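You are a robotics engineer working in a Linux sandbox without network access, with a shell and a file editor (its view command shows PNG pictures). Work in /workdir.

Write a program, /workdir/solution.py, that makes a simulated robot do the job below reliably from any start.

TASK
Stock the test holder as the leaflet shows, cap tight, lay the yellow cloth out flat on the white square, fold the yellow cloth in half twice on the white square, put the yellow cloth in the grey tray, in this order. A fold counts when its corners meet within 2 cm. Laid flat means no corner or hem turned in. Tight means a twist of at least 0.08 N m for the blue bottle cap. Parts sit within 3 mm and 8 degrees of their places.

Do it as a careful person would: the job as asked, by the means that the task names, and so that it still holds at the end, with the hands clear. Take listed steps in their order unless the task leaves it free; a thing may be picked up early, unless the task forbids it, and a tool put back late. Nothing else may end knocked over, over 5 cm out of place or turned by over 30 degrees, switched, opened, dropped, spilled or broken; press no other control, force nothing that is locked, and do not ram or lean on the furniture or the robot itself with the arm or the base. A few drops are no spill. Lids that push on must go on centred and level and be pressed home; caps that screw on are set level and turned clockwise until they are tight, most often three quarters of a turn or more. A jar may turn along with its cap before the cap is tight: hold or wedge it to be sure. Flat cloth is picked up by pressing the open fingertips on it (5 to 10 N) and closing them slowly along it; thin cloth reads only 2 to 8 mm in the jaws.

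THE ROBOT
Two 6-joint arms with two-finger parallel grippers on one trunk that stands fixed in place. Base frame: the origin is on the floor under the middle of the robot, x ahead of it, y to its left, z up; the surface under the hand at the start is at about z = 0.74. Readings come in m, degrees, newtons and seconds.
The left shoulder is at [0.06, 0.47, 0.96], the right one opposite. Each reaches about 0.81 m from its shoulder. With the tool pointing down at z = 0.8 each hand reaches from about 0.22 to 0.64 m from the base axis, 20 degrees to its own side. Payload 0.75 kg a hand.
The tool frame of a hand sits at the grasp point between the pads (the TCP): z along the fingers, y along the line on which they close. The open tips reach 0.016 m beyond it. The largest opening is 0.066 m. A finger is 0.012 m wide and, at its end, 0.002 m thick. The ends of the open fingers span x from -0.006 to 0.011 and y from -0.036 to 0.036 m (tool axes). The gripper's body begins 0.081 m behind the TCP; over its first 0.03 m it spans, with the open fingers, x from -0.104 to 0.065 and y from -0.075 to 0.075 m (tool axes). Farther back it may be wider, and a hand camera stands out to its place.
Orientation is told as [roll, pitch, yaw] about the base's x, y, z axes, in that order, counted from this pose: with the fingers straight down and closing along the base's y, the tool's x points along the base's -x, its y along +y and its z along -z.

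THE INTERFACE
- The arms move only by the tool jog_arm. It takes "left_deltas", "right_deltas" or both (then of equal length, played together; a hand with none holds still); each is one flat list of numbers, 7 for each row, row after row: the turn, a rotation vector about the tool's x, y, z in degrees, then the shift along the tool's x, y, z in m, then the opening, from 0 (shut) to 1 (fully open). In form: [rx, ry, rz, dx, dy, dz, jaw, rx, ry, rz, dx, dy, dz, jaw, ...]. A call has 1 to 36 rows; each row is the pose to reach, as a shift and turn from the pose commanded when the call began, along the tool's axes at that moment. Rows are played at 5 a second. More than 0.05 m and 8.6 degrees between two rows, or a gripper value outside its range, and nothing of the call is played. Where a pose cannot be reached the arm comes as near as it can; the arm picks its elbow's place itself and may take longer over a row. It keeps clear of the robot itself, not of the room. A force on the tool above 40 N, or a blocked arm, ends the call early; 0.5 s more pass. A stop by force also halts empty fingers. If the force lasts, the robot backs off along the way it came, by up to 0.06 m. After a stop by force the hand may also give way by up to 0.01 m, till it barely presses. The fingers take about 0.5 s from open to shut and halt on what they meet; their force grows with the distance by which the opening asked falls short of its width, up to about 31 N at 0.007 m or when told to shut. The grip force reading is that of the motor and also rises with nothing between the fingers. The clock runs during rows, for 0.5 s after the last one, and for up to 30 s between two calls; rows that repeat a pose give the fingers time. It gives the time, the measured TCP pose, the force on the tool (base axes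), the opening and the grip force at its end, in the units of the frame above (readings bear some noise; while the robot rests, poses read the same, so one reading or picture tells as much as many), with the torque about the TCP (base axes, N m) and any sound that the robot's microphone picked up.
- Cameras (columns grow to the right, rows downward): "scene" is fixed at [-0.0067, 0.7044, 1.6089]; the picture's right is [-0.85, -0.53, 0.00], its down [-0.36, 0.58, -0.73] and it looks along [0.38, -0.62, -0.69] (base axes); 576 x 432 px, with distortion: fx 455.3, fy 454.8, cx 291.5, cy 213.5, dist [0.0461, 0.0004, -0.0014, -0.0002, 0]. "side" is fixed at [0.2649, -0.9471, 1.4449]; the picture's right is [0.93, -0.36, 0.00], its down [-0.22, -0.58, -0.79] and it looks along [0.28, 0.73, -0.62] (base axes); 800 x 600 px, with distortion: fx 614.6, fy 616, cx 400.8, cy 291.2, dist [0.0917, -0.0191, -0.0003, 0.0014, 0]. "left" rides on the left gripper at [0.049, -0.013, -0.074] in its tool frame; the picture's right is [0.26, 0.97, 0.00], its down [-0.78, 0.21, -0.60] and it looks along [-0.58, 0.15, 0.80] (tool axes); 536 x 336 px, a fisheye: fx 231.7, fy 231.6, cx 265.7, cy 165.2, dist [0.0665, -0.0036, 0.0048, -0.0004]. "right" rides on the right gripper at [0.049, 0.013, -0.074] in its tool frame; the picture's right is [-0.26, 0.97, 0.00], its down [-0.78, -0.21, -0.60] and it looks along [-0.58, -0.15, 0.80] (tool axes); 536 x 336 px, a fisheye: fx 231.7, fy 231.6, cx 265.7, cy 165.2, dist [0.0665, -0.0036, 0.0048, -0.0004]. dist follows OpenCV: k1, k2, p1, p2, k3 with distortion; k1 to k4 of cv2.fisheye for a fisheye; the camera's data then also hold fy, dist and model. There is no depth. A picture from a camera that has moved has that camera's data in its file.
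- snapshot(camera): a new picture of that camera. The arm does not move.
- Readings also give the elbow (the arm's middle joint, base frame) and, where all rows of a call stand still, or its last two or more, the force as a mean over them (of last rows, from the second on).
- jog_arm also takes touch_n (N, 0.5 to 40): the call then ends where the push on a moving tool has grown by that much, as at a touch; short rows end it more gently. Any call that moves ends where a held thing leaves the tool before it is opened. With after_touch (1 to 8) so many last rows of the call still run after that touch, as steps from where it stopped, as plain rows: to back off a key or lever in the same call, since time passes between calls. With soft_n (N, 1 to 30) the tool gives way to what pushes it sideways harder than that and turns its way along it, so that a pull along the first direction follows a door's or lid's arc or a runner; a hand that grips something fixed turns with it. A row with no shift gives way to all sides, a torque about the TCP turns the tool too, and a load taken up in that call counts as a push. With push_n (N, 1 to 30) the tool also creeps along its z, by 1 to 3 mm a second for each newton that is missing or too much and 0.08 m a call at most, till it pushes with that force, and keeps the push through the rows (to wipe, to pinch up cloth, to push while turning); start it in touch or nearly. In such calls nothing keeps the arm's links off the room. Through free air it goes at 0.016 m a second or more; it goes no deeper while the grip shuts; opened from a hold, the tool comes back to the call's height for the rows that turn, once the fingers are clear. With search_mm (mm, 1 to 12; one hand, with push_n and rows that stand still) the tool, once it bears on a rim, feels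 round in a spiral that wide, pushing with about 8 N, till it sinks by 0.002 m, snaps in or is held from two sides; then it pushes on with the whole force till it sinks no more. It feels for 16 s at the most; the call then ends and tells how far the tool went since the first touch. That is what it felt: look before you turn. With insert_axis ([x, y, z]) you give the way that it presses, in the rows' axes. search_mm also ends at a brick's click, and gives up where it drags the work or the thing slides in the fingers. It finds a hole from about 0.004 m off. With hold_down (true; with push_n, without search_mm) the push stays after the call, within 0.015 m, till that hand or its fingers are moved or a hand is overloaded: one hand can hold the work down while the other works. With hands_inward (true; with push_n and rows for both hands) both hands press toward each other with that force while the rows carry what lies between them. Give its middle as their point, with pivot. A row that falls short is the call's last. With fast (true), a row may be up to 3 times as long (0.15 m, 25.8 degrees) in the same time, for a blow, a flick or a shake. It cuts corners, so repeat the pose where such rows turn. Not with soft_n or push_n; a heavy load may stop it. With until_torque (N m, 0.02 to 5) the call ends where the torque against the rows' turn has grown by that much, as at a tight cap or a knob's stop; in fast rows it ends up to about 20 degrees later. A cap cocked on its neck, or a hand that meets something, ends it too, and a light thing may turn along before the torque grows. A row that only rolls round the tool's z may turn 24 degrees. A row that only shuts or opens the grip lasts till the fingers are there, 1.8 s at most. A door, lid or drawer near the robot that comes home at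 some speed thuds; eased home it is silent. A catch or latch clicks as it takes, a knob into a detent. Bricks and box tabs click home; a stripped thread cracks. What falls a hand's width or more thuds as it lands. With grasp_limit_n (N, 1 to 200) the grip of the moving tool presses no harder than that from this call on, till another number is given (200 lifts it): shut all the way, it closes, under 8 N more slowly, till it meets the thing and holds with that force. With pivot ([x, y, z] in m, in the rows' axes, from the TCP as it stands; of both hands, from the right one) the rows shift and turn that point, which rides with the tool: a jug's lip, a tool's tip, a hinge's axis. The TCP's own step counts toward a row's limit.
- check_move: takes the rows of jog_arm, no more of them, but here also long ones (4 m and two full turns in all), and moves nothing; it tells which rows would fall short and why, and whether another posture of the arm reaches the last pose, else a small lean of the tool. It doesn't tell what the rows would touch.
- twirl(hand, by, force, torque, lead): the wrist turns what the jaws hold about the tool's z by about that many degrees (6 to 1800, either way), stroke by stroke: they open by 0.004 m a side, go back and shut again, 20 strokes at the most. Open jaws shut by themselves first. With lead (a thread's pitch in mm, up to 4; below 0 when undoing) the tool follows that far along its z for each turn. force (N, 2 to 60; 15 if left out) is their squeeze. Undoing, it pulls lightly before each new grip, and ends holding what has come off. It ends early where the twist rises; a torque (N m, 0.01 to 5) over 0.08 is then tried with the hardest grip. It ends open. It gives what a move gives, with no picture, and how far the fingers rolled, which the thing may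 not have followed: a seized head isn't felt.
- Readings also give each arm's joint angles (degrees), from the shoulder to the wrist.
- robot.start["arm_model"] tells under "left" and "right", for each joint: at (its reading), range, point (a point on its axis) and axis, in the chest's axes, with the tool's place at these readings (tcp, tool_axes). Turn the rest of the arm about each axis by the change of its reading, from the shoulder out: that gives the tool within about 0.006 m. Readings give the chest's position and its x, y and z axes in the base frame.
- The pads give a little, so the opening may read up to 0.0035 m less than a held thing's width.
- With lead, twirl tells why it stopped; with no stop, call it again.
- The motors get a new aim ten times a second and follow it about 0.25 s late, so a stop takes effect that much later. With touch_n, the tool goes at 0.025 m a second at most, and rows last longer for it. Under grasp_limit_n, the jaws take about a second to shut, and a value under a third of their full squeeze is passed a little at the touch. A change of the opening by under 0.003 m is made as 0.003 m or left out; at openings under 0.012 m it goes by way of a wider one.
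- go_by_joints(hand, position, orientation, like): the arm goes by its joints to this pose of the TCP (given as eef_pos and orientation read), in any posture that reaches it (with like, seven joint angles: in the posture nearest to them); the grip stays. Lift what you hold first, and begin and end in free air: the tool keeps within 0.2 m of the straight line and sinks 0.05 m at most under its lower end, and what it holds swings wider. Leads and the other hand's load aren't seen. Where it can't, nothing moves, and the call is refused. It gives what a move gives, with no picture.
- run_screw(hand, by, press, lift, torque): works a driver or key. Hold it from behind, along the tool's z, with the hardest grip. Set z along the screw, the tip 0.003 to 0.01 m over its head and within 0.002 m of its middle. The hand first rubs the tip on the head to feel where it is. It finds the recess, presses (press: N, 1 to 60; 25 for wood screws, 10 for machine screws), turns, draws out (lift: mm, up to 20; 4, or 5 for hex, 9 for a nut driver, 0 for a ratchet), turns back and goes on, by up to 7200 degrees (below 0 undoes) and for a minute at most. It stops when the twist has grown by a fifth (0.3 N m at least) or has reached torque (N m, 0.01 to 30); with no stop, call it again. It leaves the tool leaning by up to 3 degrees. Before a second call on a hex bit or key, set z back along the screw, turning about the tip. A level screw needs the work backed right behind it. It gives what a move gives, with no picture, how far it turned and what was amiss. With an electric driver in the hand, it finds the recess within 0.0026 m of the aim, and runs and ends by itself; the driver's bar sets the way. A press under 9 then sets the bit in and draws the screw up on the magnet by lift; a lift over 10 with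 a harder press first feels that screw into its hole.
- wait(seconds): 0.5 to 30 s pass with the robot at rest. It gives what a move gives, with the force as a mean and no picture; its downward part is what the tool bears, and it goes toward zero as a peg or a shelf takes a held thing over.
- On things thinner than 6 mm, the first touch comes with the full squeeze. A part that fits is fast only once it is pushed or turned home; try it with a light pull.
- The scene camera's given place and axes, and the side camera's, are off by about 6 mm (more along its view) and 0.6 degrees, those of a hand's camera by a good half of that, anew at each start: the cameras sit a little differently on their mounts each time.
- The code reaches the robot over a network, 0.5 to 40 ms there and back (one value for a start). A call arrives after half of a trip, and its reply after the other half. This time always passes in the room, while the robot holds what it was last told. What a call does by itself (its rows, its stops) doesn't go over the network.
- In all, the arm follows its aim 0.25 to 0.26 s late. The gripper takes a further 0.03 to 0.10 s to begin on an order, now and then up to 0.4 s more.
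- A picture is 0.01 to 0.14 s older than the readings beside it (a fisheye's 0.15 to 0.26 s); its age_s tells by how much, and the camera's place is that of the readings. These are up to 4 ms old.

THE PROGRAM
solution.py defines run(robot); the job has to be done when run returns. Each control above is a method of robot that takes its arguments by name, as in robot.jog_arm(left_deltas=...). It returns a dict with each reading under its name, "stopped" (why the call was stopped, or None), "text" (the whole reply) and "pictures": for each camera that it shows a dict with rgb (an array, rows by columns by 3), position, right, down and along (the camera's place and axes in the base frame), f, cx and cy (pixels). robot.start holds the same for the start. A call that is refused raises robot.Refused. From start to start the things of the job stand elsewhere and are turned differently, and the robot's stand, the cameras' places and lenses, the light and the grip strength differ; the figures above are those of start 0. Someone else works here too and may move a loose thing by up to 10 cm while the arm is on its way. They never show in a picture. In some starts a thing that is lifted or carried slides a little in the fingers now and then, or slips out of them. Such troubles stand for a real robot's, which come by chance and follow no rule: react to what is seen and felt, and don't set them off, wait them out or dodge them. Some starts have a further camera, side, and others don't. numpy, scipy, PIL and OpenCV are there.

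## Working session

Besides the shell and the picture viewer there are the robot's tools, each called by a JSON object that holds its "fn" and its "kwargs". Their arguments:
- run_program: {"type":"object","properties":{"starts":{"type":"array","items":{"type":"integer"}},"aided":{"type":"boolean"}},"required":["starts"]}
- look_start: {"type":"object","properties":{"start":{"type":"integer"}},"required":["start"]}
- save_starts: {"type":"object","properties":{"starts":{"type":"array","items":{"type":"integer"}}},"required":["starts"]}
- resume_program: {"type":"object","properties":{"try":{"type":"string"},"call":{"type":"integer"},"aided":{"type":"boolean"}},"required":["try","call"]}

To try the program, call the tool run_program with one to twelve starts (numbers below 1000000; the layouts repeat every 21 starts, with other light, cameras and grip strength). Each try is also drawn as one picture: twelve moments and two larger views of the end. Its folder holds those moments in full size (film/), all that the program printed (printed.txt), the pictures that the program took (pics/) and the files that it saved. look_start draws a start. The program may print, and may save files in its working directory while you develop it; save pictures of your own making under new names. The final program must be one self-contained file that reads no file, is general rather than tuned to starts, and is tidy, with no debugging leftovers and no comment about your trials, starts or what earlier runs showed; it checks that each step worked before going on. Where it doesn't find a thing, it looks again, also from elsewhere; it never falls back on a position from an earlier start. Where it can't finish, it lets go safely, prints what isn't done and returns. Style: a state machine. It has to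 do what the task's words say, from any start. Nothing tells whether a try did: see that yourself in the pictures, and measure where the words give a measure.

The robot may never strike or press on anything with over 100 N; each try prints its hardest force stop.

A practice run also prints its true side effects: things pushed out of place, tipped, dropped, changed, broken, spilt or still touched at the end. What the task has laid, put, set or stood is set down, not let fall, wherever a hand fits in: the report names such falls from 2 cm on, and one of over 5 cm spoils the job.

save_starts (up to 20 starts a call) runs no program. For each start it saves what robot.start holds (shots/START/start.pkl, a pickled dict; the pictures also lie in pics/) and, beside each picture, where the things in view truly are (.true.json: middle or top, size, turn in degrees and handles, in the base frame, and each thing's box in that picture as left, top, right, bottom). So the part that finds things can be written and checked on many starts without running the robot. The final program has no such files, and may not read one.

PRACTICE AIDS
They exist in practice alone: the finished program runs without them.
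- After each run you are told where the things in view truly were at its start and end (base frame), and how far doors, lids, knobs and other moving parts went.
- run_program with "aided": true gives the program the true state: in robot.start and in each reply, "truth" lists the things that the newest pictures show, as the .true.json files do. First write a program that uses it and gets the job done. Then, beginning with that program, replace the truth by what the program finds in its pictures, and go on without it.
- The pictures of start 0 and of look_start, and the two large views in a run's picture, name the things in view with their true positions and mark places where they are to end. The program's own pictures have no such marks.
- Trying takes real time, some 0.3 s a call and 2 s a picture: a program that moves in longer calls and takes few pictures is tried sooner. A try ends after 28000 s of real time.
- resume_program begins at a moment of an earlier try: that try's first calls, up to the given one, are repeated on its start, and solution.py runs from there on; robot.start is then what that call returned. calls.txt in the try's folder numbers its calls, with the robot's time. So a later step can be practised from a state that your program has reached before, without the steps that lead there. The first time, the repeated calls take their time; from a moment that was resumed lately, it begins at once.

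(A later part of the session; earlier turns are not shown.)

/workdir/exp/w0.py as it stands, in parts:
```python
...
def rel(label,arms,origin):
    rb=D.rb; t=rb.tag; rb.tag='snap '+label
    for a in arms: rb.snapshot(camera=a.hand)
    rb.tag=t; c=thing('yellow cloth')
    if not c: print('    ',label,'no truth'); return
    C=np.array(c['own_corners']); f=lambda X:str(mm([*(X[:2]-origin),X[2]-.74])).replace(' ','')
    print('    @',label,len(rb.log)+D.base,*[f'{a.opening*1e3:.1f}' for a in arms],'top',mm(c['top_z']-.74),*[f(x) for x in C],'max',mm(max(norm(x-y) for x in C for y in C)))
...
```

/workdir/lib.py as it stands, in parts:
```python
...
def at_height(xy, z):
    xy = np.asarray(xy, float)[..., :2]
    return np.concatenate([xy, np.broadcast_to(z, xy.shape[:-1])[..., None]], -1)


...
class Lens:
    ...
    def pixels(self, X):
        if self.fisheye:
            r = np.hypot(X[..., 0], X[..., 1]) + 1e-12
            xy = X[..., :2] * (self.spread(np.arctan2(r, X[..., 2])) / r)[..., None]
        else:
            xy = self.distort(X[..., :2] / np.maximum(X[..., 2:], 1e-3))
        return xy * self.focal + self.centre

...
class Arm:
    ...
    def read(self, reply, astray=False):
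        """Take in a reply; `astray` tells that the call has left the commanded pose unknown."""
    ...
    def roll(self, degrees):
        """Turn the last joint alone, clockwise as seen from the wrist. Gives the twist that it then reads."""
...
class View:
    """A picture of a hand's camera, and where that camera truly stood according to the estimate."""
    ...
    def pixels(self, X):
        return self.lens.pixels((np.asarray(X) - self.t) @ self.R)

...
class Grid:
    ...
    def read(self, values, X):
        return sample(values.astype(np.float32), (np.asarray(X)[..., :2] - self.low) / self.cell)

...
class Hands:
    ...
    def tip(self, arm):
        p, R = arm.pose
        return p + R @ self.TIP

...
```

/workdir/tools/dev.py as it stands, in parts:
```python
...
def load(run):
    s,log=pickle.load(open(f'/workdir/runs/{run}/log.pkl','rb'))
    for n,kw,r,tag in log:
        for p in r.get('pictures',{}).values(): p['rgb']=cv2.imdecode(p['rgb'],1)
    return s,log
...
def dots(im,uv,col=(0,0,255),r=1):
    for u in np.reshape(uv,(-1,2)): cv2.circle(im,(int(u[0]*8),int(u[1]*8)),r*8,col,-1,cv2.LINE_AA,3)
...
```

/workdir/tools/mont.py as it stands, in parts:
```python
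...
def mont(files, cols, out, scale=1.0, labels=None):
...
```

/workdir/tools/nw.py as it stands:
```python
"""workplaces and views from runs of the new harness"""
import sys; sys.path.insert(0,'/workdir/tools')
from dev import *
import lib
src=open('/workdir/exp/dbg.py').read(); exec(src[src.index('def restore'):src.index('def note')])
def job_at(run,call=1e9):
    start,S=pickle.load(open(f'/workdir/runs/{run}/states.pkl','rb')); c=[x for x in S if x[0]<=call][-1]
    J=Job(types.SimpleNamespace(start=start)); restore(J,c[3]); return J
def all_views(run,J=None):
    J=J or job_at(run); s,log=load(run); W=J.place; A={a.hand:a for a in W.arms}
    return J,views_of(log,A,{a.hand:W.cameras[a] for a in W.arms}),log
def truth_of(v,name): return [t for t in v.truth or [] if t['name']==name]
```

View /workdir/view/b.png

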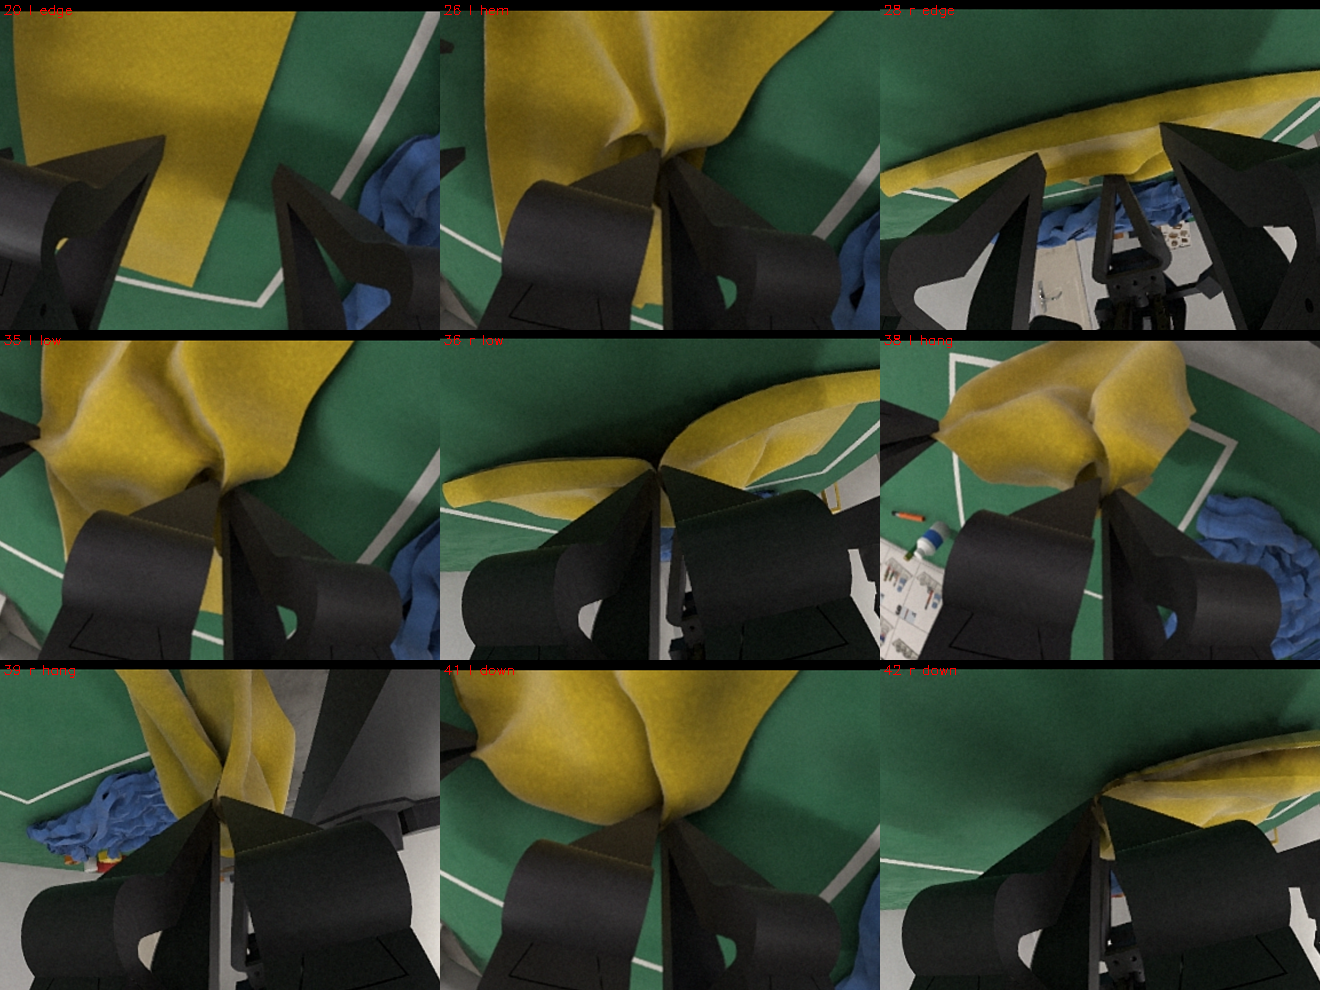

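```bash
cd /workdir; sed -n 1,200p src/c_views.py | head -230; cat tools/dev.py | head -60
```

```text
# ---------------------------------------------------------------- cameras and their calibration

def picture_axes(picture):
    return nearest_rotation(np.stack([picture["right"], picture["down"], picture["along"]], 1))


class Estimate:
    """Named groups of unknowns with one joint covariance."""

    def __init__(self):
        self.x, self.cov, self.slots = np.zeros(0), np.zeros((0, 0)), {}

    def add(self, name, values, sigmas):
        if name not in self.slots:
            self.slots[name] = np.arange(len(values)) + len(self.x)
            self.x, self.cov = np.r_[self.x, values], np.pad(self.cov, (0, len(values)))
        slot = self.slots[name]
        self.x[slot], self.cov[slot], self.cov[:, slot] = values, 0.0, 0.0
        self.cov[slot, slot] = np.square(sigmas)

    def __getitem__(self, name):
        return self.x[self.slots[name]]

    def __contains__(self, name):
        return name in self.slots


class Camera:
    """A hand's camera: its lens, its place on the hand, and what the fingers hide from it."""

    BENCH = np.array([72.0, 128.0, 92.0])

    def __init__(self, arm, picture, estimate):
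        self.arm, self.estimate, self.lens = arm, estimate, Lens(picture)
        p, R = arm.pose
        self.told = R.T @ picture_axes(picture), R.T @ (picture["position"] - p)
        self.gains = np.ones(3)
        rows, columns = picture["rgb"].shape[:2]
        self.size = columns, rows
        estimate.add(arm.hand + " joints", np.zeros(6), np.radians([0.7, 0.7, 0.7, 3.0, 3.0, 3.0]))
        estimate.add(arm.hand + " camera", np.zeros(6), [0.005] * 3 + [0.003] * 3)

    @property
    def mount(self):
        own = self.estimate[self.arm.hand + " camera"]
        return rotation(own[:3]) @ self.told[0], self.told[1] + own[3:]

    def sight_depth(self, opening):
        """For each pixel, how far the camera sees before a finger is in the way."""
        R, t = self.mount
        margin = 0.001 + 1.5 * np.sqrt(np.diag(self.estimate.cov)[self.estimate.slots[self.arm.hand + " camera"][4]])
        u, v = np.meshgrid(np.arange(1, self.size[0], 3), np.arange(1, self.size[1], 3))
        rays = self.lens.directions(np.stack([u, v], -1))
        depth = np.where(rays[..., 2] > 0.42, 9.0, 0.0).astype(np.float32)
        rays = rays @ R.T
        for reach in np.arange(0.125, 0.012, -0.003):
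            depth[(finger_distance(t + rays * reach, opening) < margin) & (depth > 0)] = reach
        depth = cv2.resize(depth, None, fx=3, fy=3, interpolation=cv2.INTER_NEAREST)
        depth = cv2.erode(depth, np.ones((3, 3), np.uint8))[:self.size[1], :self.size[0]]
        depth[:2] = depth[-2:] = depth[:, :2] = depth[:, -2:] = 0
        return depth

    def balance(self, rgb):
        """Colour gains that give the green bench top its usual colour."""
        red, green, blue = np.moveaxis(rgb[::3, ::3].astype(float), -1, 0)
        bench = (green > 1.35 * red) & (green > 1.15 * blue) & (green > 35)
        if bench.sum() > 400:
            self.gains = self.BENCH / np.median(rgb[::3, ::3][bench], axis=0)
        return self.gains.astype(np.float32)


class View:
    """A picture of a hand's camera, and where that camera truly stood according to the estimate."""

    def __init__(self, camera, picture):
        arm = camera.arm
        self.camera, self.lens, self.opening = camera, camera.lens, arm.opening
        self.rgb = np.ascontiguousarray(picture["rgb"])
        self.gains = camera.balance(self.rgb)
        self.slip = np.zeros(6)
        R = picture_axes(picture) @ camera.told[0].T
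        q = arm.chain.posture(picture["position"] - R @ camera.told[1], R)
        self.q = (q + arm.q) / 2 if q is not None and np.abs(q - arm.q).max() < 0.006 else arm.q.copy()
        self.locate()

    def locate(self):
        """Work out the camera's pose and how it depends on the estimate (turn first, then shift)."""
        estimate, arm, mount = self.camera.estimate, self.camera.arm, self.camera.mount
        q = self.q + estimate[arm.hand + " joints"]
        p, axes = arm.chain.pose(q)
        R, t = axes @ mount[0], p + axes @ mount[1]
        J = arm.chain.jacobian(q, t)[[3, 4, 5, 0, 1, 2]]
        self.gain = np.zeros((6, len(estimate.x)))
        self.gain[:, estimate.slots[arm.hand + " joints"]] = J
        self.gain[:, estimate.slots[arm.hand + " camera"]] = np.kron(np.eye(2), axes)
        self.play = np.diag(np.square([2e-4] * 3 + [1e-4] * 3)) + J @ J.T * np.radians(0.04) ** 2
        self.R, self.t = rotation(self.slip[:3]) @ R, t + self.slip[3:]
        axes = self.R @ mount[0].T
        self.tool = self.t - axes @ mount[1], axes

    def depth(self):
        return self.camera.sight_depth(self.opening)

    @property
    def clear(self):
        return self.depth > 1

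    def pixels(self, X):
        return self.lens.pixels((np.asarray(X) - self.t) @ self.R)

    def sees(self, X, uv=None):
        return sample(self.depth, self.pixels(X) if uv is None else uv) > norm(X - self.t) - 0.002

    def colours(self, uv):
        return sample(self.rgb, uv).astype(np.float32) * self.gains

    def rays(self, uv):
        return self.lens.directions(uv) @ self.R.T


def spot_features(view):
    points, descriptors = cv2.SIFT_create(1200, contrastThreshold=0.012).detectAndCompute(
        cv2.cvtColor(view.rgb, cv2.COLOR_RGB2GRAY), view.clear.astype(np.uint8))
    if len(points) < 3:
        return np.tile(UP, (3, 1)), np.zeros((3, 128), np.float32)
    uv = np.array([point.pt for point in points]) - 0.25
    return view.lens.directions(uv), np.sqrt(descriptors / descriptors.sum(1, keepdims=True))


def pair_features(first, second):
    """Mutually nearest descriptors of two pictures, and how clearly each pair stands out."""
    likeness = first[1] @ second[1].T
    rows, best = np.arange(len(likeness)), likeness.argmax(1)
    mutual = likeness.argmax(0)[best] == rows
    top = likeness[rows, best]
    likeness[rows, best] = -1
    ratio = np.sqrt(np.maximum(1 - top, 0) / np.maximum(1 - likeness.max(1), 1e-6))
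    keep = mutual & (ratio < 0.9)
    return rows[keep], best[keep], ratio[keep]


def chain_features(views, features, pairs, slack, clearness):
    """Join the pairs that agree with the cameras' poses into tracks: (track, view, direction) for each sighting."""
    first = np.cumsum([0] + [len(f[0]) for f in features])
    links = [np.zeros((0, 2), int)]
    for (i, j), (a, b, ratio) in pairs.items():
        ray_a, ray_b = features[i][0][a], features[j][0][b]
        plane = unit(np.cross(views[j].t - views[i].t, ray_a @ views[i].R.T))
        good = (ratio < clearness) & (np.abs(np.sum(plane * (ray_b @ views[j].R.T), 1)) < slack)
        good &= (ray_a[:, 2] > 0.3) & (ray_b[:, 2] > 0.3)
        if slack > 0.02 and good.sum() >= 10:
            _, agree = cv2.findEssentialMat(ray_a[good, :2] / ray_a[good, 2:], ray_b[good, :2] / ray_b[good, 2:],
                                            np.eye(3), cv2.RANSAC, 0.99, 0.004, 300)
            good[good] = False if agree is None else agree[:, 0] > 0
        if good.sum() >= (10 if slack > 0.02 else 4):
            links.append(np.stack([first[i] + a[good], first[j] + b[good]], 1))
    links = np.vstack(links)
    graph = sparse.coo_matrix((np.ones(len(links)), links.T), shape=(first[-1],) * 2)
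    track = sparse.csgraph.connected_components(graph, directed=False)[1]
    view = np.repeat(np.arange(len(views)), np.diff(first))
    seen = np.zeros((track.max() + 1, len(views)), int)
    np.add.at(seen, (track, view), 1)
    keep = ((seen.max(1) == 1) & (seen.sum(1) >= 2))[track]
    return np.unique(track[keep], return_inverse=True)[1], view[keep], np.vstack([f[0] for f in features])[keep]


def adjust_bundle(estimate, prior, views, track, seen_by, directions, tolerance):
    """Fit the estimate to tracks of features. Returns how many sightings agree in each view."""
    def sightings():
        R, t = np.array([v.R for v in views]), np.array([v.t for v in views])
        return np.einsum("nij,nj->ni", R[seen_by], directions), t[seen_by]

    def per_track(values):
        total = np.zeros((track.max() + 1,) + values.shape[1:])
        np.add.at(total, track, values)
        return total

    if len(track) < 50:
        return np.zeros(len(views), int)
    rays, origins = sightings()
    across = np.eye(3) - rays[:, :, None] * rays[:, None, :]
    A = per_track(across) + 1e-9 * np.eye(3)
    points = np.linalg.solve(A, per_track(across @ origins[:, :, None]))[..., 0]
    usable = (np.linalg.eigvalsh(A)[:, 0] > 0.01) & (np.abs(points - [0.65, 0.0, 0.88]) < [0.45, 1.1, 0.22]).all(1)
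    keep = usable[track]
    if keep.sum() < 50:
        return np.zeros(len(views), int)
    track, seen_by, directions = np.unique(track[keep], return_inverse=True)[1], seen_by[keep], directions[keep]
    points, count, n = points[usable], len(views), len(estimate.x)
    focal, information = views[0].lens.focal[0], np.linalg.inv(prior[1])
    for step in range(16):
        rays, origins = sightings()
        distance = norm(points[track] - origins)[:, None]
        u = (points[track] - origins) / distance
        miss = (u - rays) * focal
        weight = 1 / (1 + (norm(miss) / max(0.5, tolerance * 0.7 ** step)) ** 2) / 0.45 ** 2
        by_point = (np.eye(3) - u[:, :, None] * u[:, None, :]) / distance[:, :, None] * focal
        by_pose = np.concatenate([skew(rays) * focal, -by_point], 2)
import sys,pickle,types,re,time; sys.path.insert(0,'/workdir'); sys.path.insert(0,'/workdir/tools')
from lib import *
from mont import mont
np.set_printoptions(precision=2,suppress=True,linewidth=190)
def base(s):
    rb=types.SimpleNamespace(start=s); A={h:Arm(rb,h) for h in HANDS}; E=Estimate()
    return A,E,{h:Camera(A[h],s['pictures'][h],E) for h in HANDS}
def load(run):
    s,log=pickle.load(open(f'/workdir/runs/{run}/log.pkl','rb'))
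    for n,kw,r,tag in log:
        for p in r.get('pictures',{}).values(): p['rgb']=cv2.imdecode(p['rgb'],1)
    return s,log
def views_of(log,A,C):
    V=[]
    for k,(n,kw,r,tag) in enumerate(log):
        if 't' in r:
            for a in A.values(): a.read(r)
        if n=='snapshot' and kw['camera'] in HANDS:
            c=kw['camera']; v=View(C[c],r['pictures'][c]); v.name=c
            v.tag=tag; v.k=k+1; v.truth=r.get('truth'); V.append(v)
    return V
def start_of(run): return int(re.search(r'start(\d+)',run).group(1))
def cal_views(run):
    s,log=load(run); c=pickle.load(open(f'/workdir/cal/{"w" if int(run[:3])>11 else ""}{start_of(run)}.pkl','rb'))
    A,E,C=base(c['start']); E.x,E.cov=c['x'][:24],c['cov'][:24,:24]
    for h in HANDS: A[h].offsets=E[h+' joints']
    return c['start'],A,E,C,views_of(log,A,C)
def crop(v,X,half=0.05,size=300):
    c=v.pixels(X); r=half/norm(np.array(X)-v.t)*v.lens.focal[0]; s=size/2/r
    Mx=np.array([[-s,0,size/2+s*c[0]],[0,-s,size/2+s*c[1]]])
    return cv2.warpAffine(v.rgb[...,::-1],Mx,(size,size),flags=cv2.INTER_CUBIC),lambda uv:-np.asarray(uv)*s+Mx[:,2]
def dots(im,uv,col=(0,0,255),r=1):
    for u in np.reshape(uv,(-1,2)): cv2.circle(im,(int(u[0]*8),int(u[1]*8)),r*8,col,-1,cv2.LINE_AA,3)
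SH={'cleaner bottle':BOTTLE,'black loupe':LOUPE,'blue bottle cap':CAP,'green test cell':CELL,'orange brush':BRUSH}
def true_body(t):
    sh=SH[t['name']]; ax=UP if t['tilt']<45 else toward(t['yaw']+90)
    return Body(sh,np.array(t['centre'])-ax*max(t['size'][2],sh.length)/2,ax)

def workplace(run):
    """a Workplace from the cache, without a robot"""
    st=run if isinstance(run,int) else start_of(run); c=pickle.load(open(f'/workdir/cal/w{st}.pkl','rb'))
    W=Workplace(types.SimpleNamespace(start=c['start'])); W.estimate.x,W.estimate.cov=c['x'],c['cov']; W.calibrated=True
    for a in W.arms: a.offsets=W.estimate[a.hand+' joints']
    W.bench,W.clutter,W.heap=c['bench'],c['clutter'],c['heap']
    W.holder,W.tray,W.square=[k(*v) for k,v in zip((Holder,Tray,Square),c['fix'])]
    W.loose=[Body({s.name:s for s in GRIP_HEIGHT}[n],f_,a_) for n,f_,a_ in c['loose']]
    return W
```

```bash
cd /workdir; cat > tools/ov.py <<'EOF'
"""ov.py run a:b : snapshots with predicted fingertips of both hands, the square and the true corners"""
import sys; sys.path.insert(0,'/workdir/tools')
from nw import *
run=sys.argv[1]; J=job_at(run); s,log=load(run); W=J.place; A={a.hand:a for a in W.arms}; ims=[];L=[];k0=0
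for k,(n,kw,r,tag) in enumerate(log):
    if 't' in r:
        for a in A.values(): a.read(r)
    if n=='snapshot' and tag.startswith('snap'):
        c=kw['camera']; v=View(W.cameras[A[c]],r['pictures'][c]); z=2
        im=cv2.resize(v.rgb[...,::-1],None,fx=z,fy=z,interpolation=cv2.INTER_CUBIC); px=lambda X:(v.pixels(X)+.5)*z-.5
        for a,col in zip(W.arms,((0,0,255),(255,128,0))):
            p,R=a.pose
            dots(im,px(np.array([p+R@[x,s_*a.opening/2,0.016] for x in (0,.0085) for s_ in (-1,1)])),col,2)
        sq=W.square; C=np.array([[-1,-1,0],[1,-1,0],[1,1,0],[-1,1,0]])*.15@sq.axes.T+at_height(sq.origin[:2],W.bench)
        dots(im,px(np.linspace(C,np.roll(C,1,0),30).reshape(-1,3)),(255,0,255),1)
        t=[t for t in r.get('truth') or [] if t['name']=='yellow cloth']
        if t: dots(im,px(np.array(t[0]['own_corners'])),(255,255,255),3); print(k+1,tag,(np.array(t[0]['own_corners'])*1e3).round().astype(int).tolist(),[(J.hands.tip(a)*1e3).round().astype(int).tolist() for a in W.arms])
        ims.append(im[::-1,::-1].copy()); L.append(f'{k+1} {c[0]} {tag[5:]}')
sl=eval('slice(%s)'%sys.argv[2].replace(':',',')); mont([i[...,::-1] for i in ims[sl]],2,'/workdir/view/b.png',labels=L[sl]); print(W.square.origin,W.bench)
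EOF
python3 tools/ov.py 058_start38 0:4; cat tools/mont.py
```

```text
20 snap edge [[566, 177, 745], [309, 182, 743], [303, 180, 741], [559, 175, 743]] [[425, 177, 764], [427, 70, 766]]
22 snap edge [[566, 177, 745], [309, 182, 743], [303, 180, 741], [559, 175, 743]] [[425, 177, 764], [428, 70, 766]]
26 snap dragged [[565, 175, 745], [316, 183, 743], [303, 181, 741], [559, 175, 743]] [[430, 163, 742], [428, 70, 766]]
29 snap bared [[565, 175, 745], [315, 182, 743], [303, 180, 741], [559, 175, 743]] [[425, 177, 762], [429, 70, 766]]
36 snap low [[540, 167, 743], [332, 171, 743], [325, 182, 741], [537, 176, 746]] [[423, 178, 767], [425, 65, 770]]
37 snap low [[540, 167, 743], [332, 171, 743], [325, 182, 741], [537, 176, 746]] [[423, 178, 767], [425, 65, 770]]
39 snap hang [[317, 144, 768], [277, 165, 782], [276, 179, 767], [294, 161, 773]] [[272, 179, 884], [271, 65, 888]]
40 snap hang [[317, 144, 768], [279, 165, 782], [278, 179, 767], [295, 161, 773]] [[272, 179, 884], [271, 65, 888]]
42 snap down [[328, 146, 741], [336, 172, 743], [329, 184, 741], [334, 157, 741]] [[430, 178, 746], [429, 66, 752]]
43 snap down [[328, 146, 741], [336, 172, 743], [329, 184, 741], [334, 157, 741]] [[430, 178, 746], [429, 66, 752]]
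[0.43 0.1  0.74] 0.7380969571681293
import sys, cv2, numpy as np
def mont(files, cols, out, scale=1.0, labels=None):
    ims=[cv2.imread(f) if isinstance(f,str) else f for f in files]
    ims=[cv2.resize(i,None,fx=scale,fy=scale,interpolation=cv2.INTER_AREA if scale<1 else cv2.INTER_CUBIC) for i in ims]
    h=max(i.shape[0] for i in ims); w=max(i.shape[1] for i in ims)
    rows=(len(ims)+cols-1)//cols
    M=np.zeros((rows*h,cols*w,3),np.uint8)
    for k,i in enumerate(ims):
        r,c=divmod(k,cols); M[r*h:r*h+i.shape[0],c*w:c*w+i.shape[1]]=i
        lab=labels[k] if labels else (files[k].split('/')[-1][:-4] if isinstance(files[k],str) else str(k))
        cv2.putText(M,lab,(c*w+3,r*h+14),cv2.FONT_HERSHEY_SIMPLEX,0.45,(0,0,255),1)
    cv2.imwrite(out,M)
if __name__=='__main__':
    mont(sys.argv[4:],int(sys.argv[2]),sys.argv[1],float(sys.argv[3]))
```

View /workdir/view/b.png

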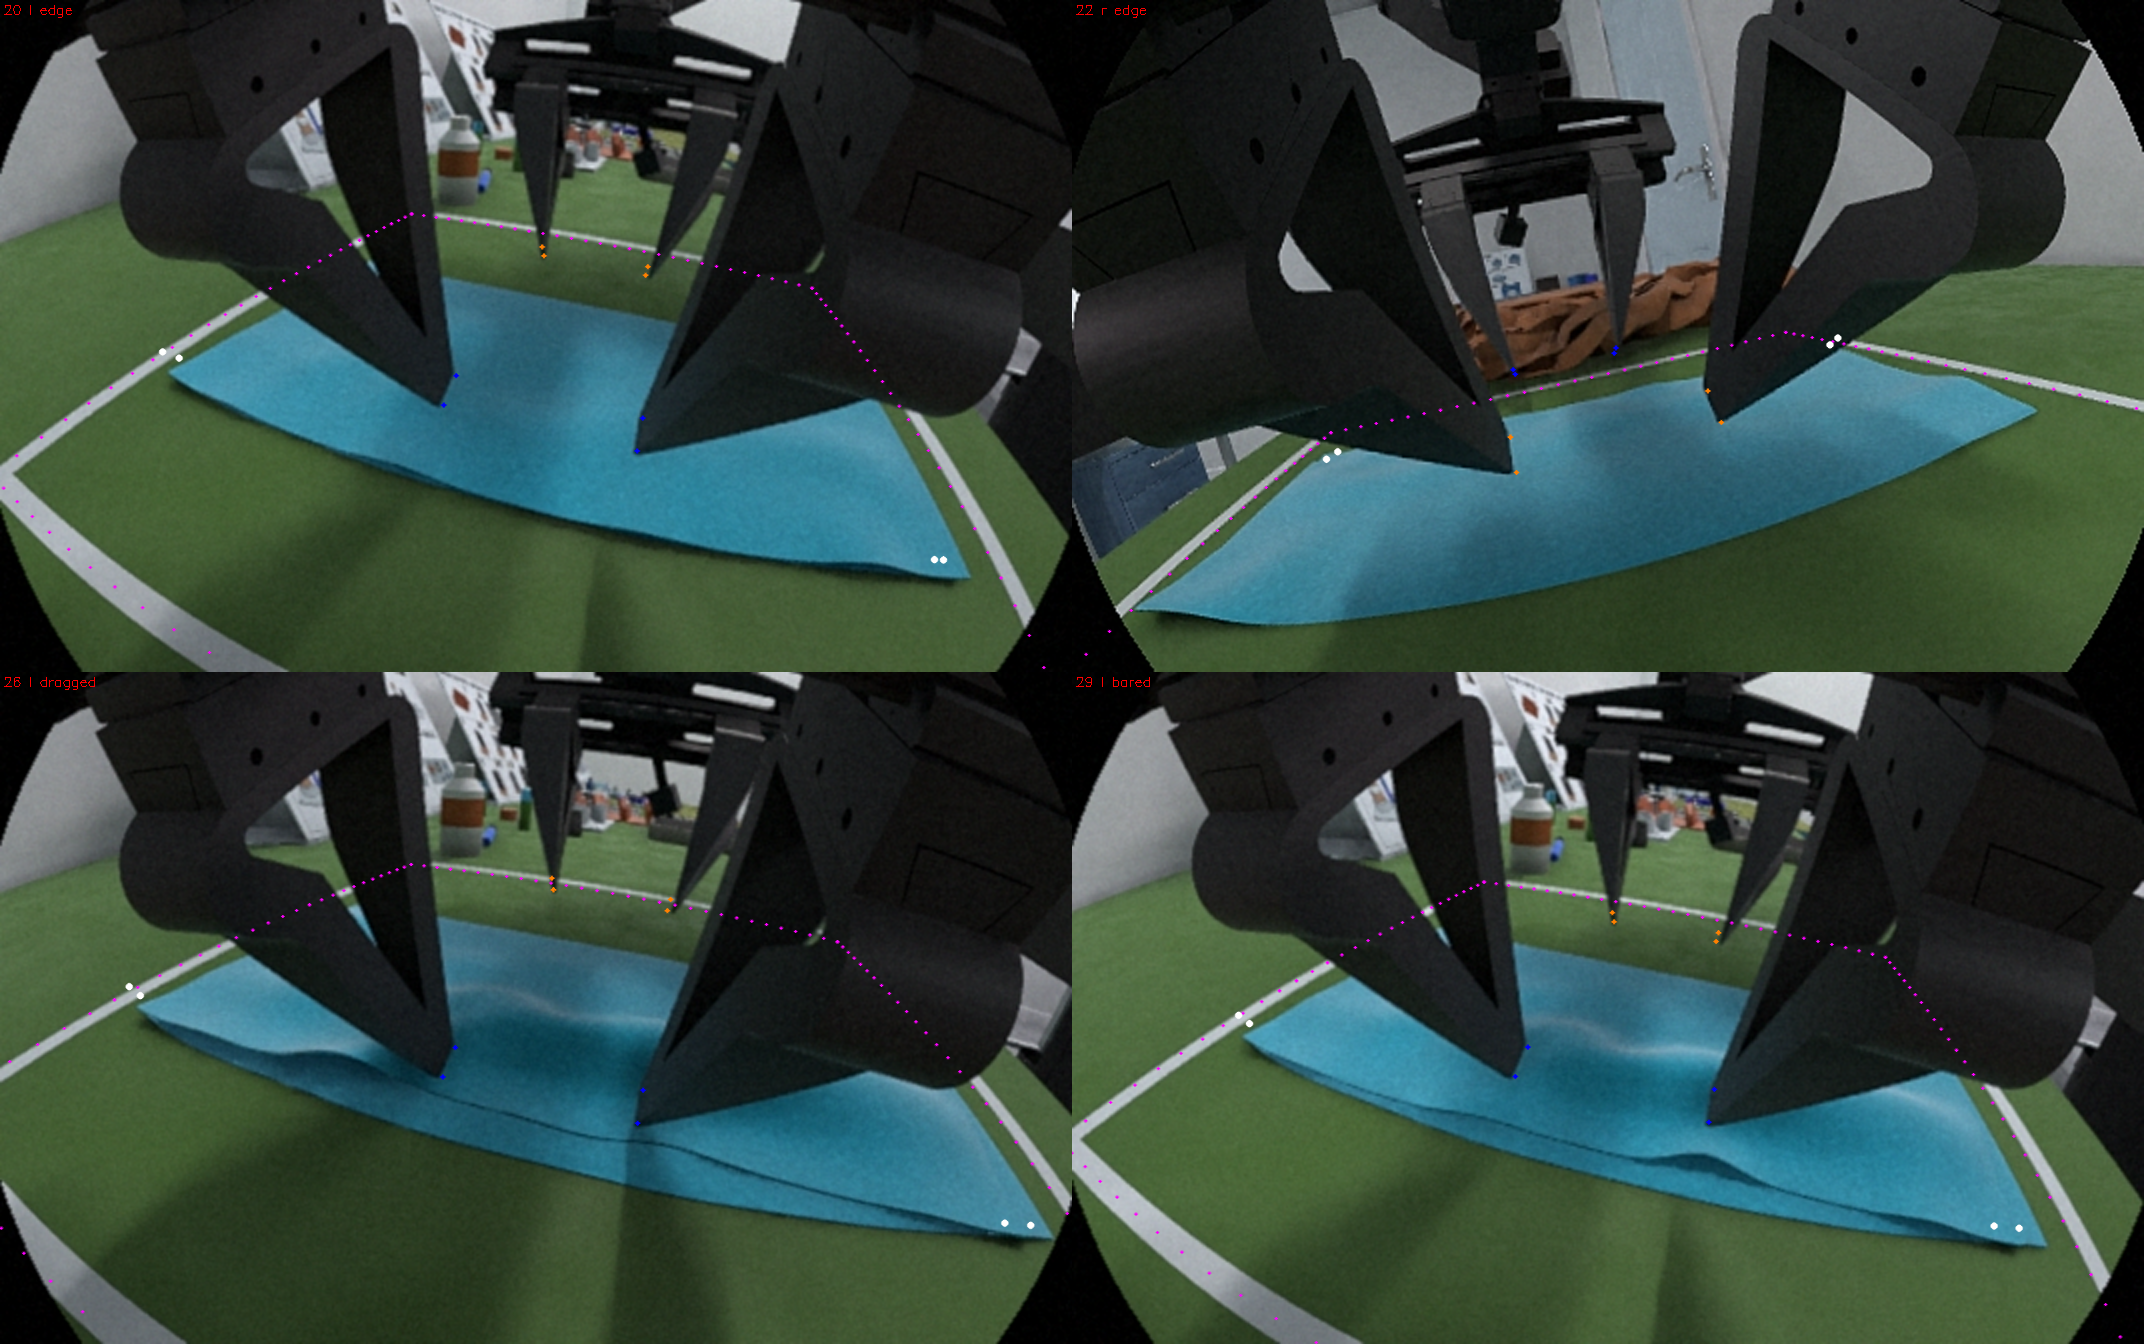

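```bash
cd /workdir; sed -i 's/mont(\[i\[...,::-1\] for i in ims\[sl\]\],2,\(.*\),labels=L\[sl\])/mont(ims[sl],2,\1,0.8,labels=L[sl])/' tools/ov.py; python3 tools/ov.py 058_start38 4:10 >/dev/null; python3 tools/sh.py 4 420 056_start38 057_start38 058_start38 059_start38
```

```text
(no output)
```

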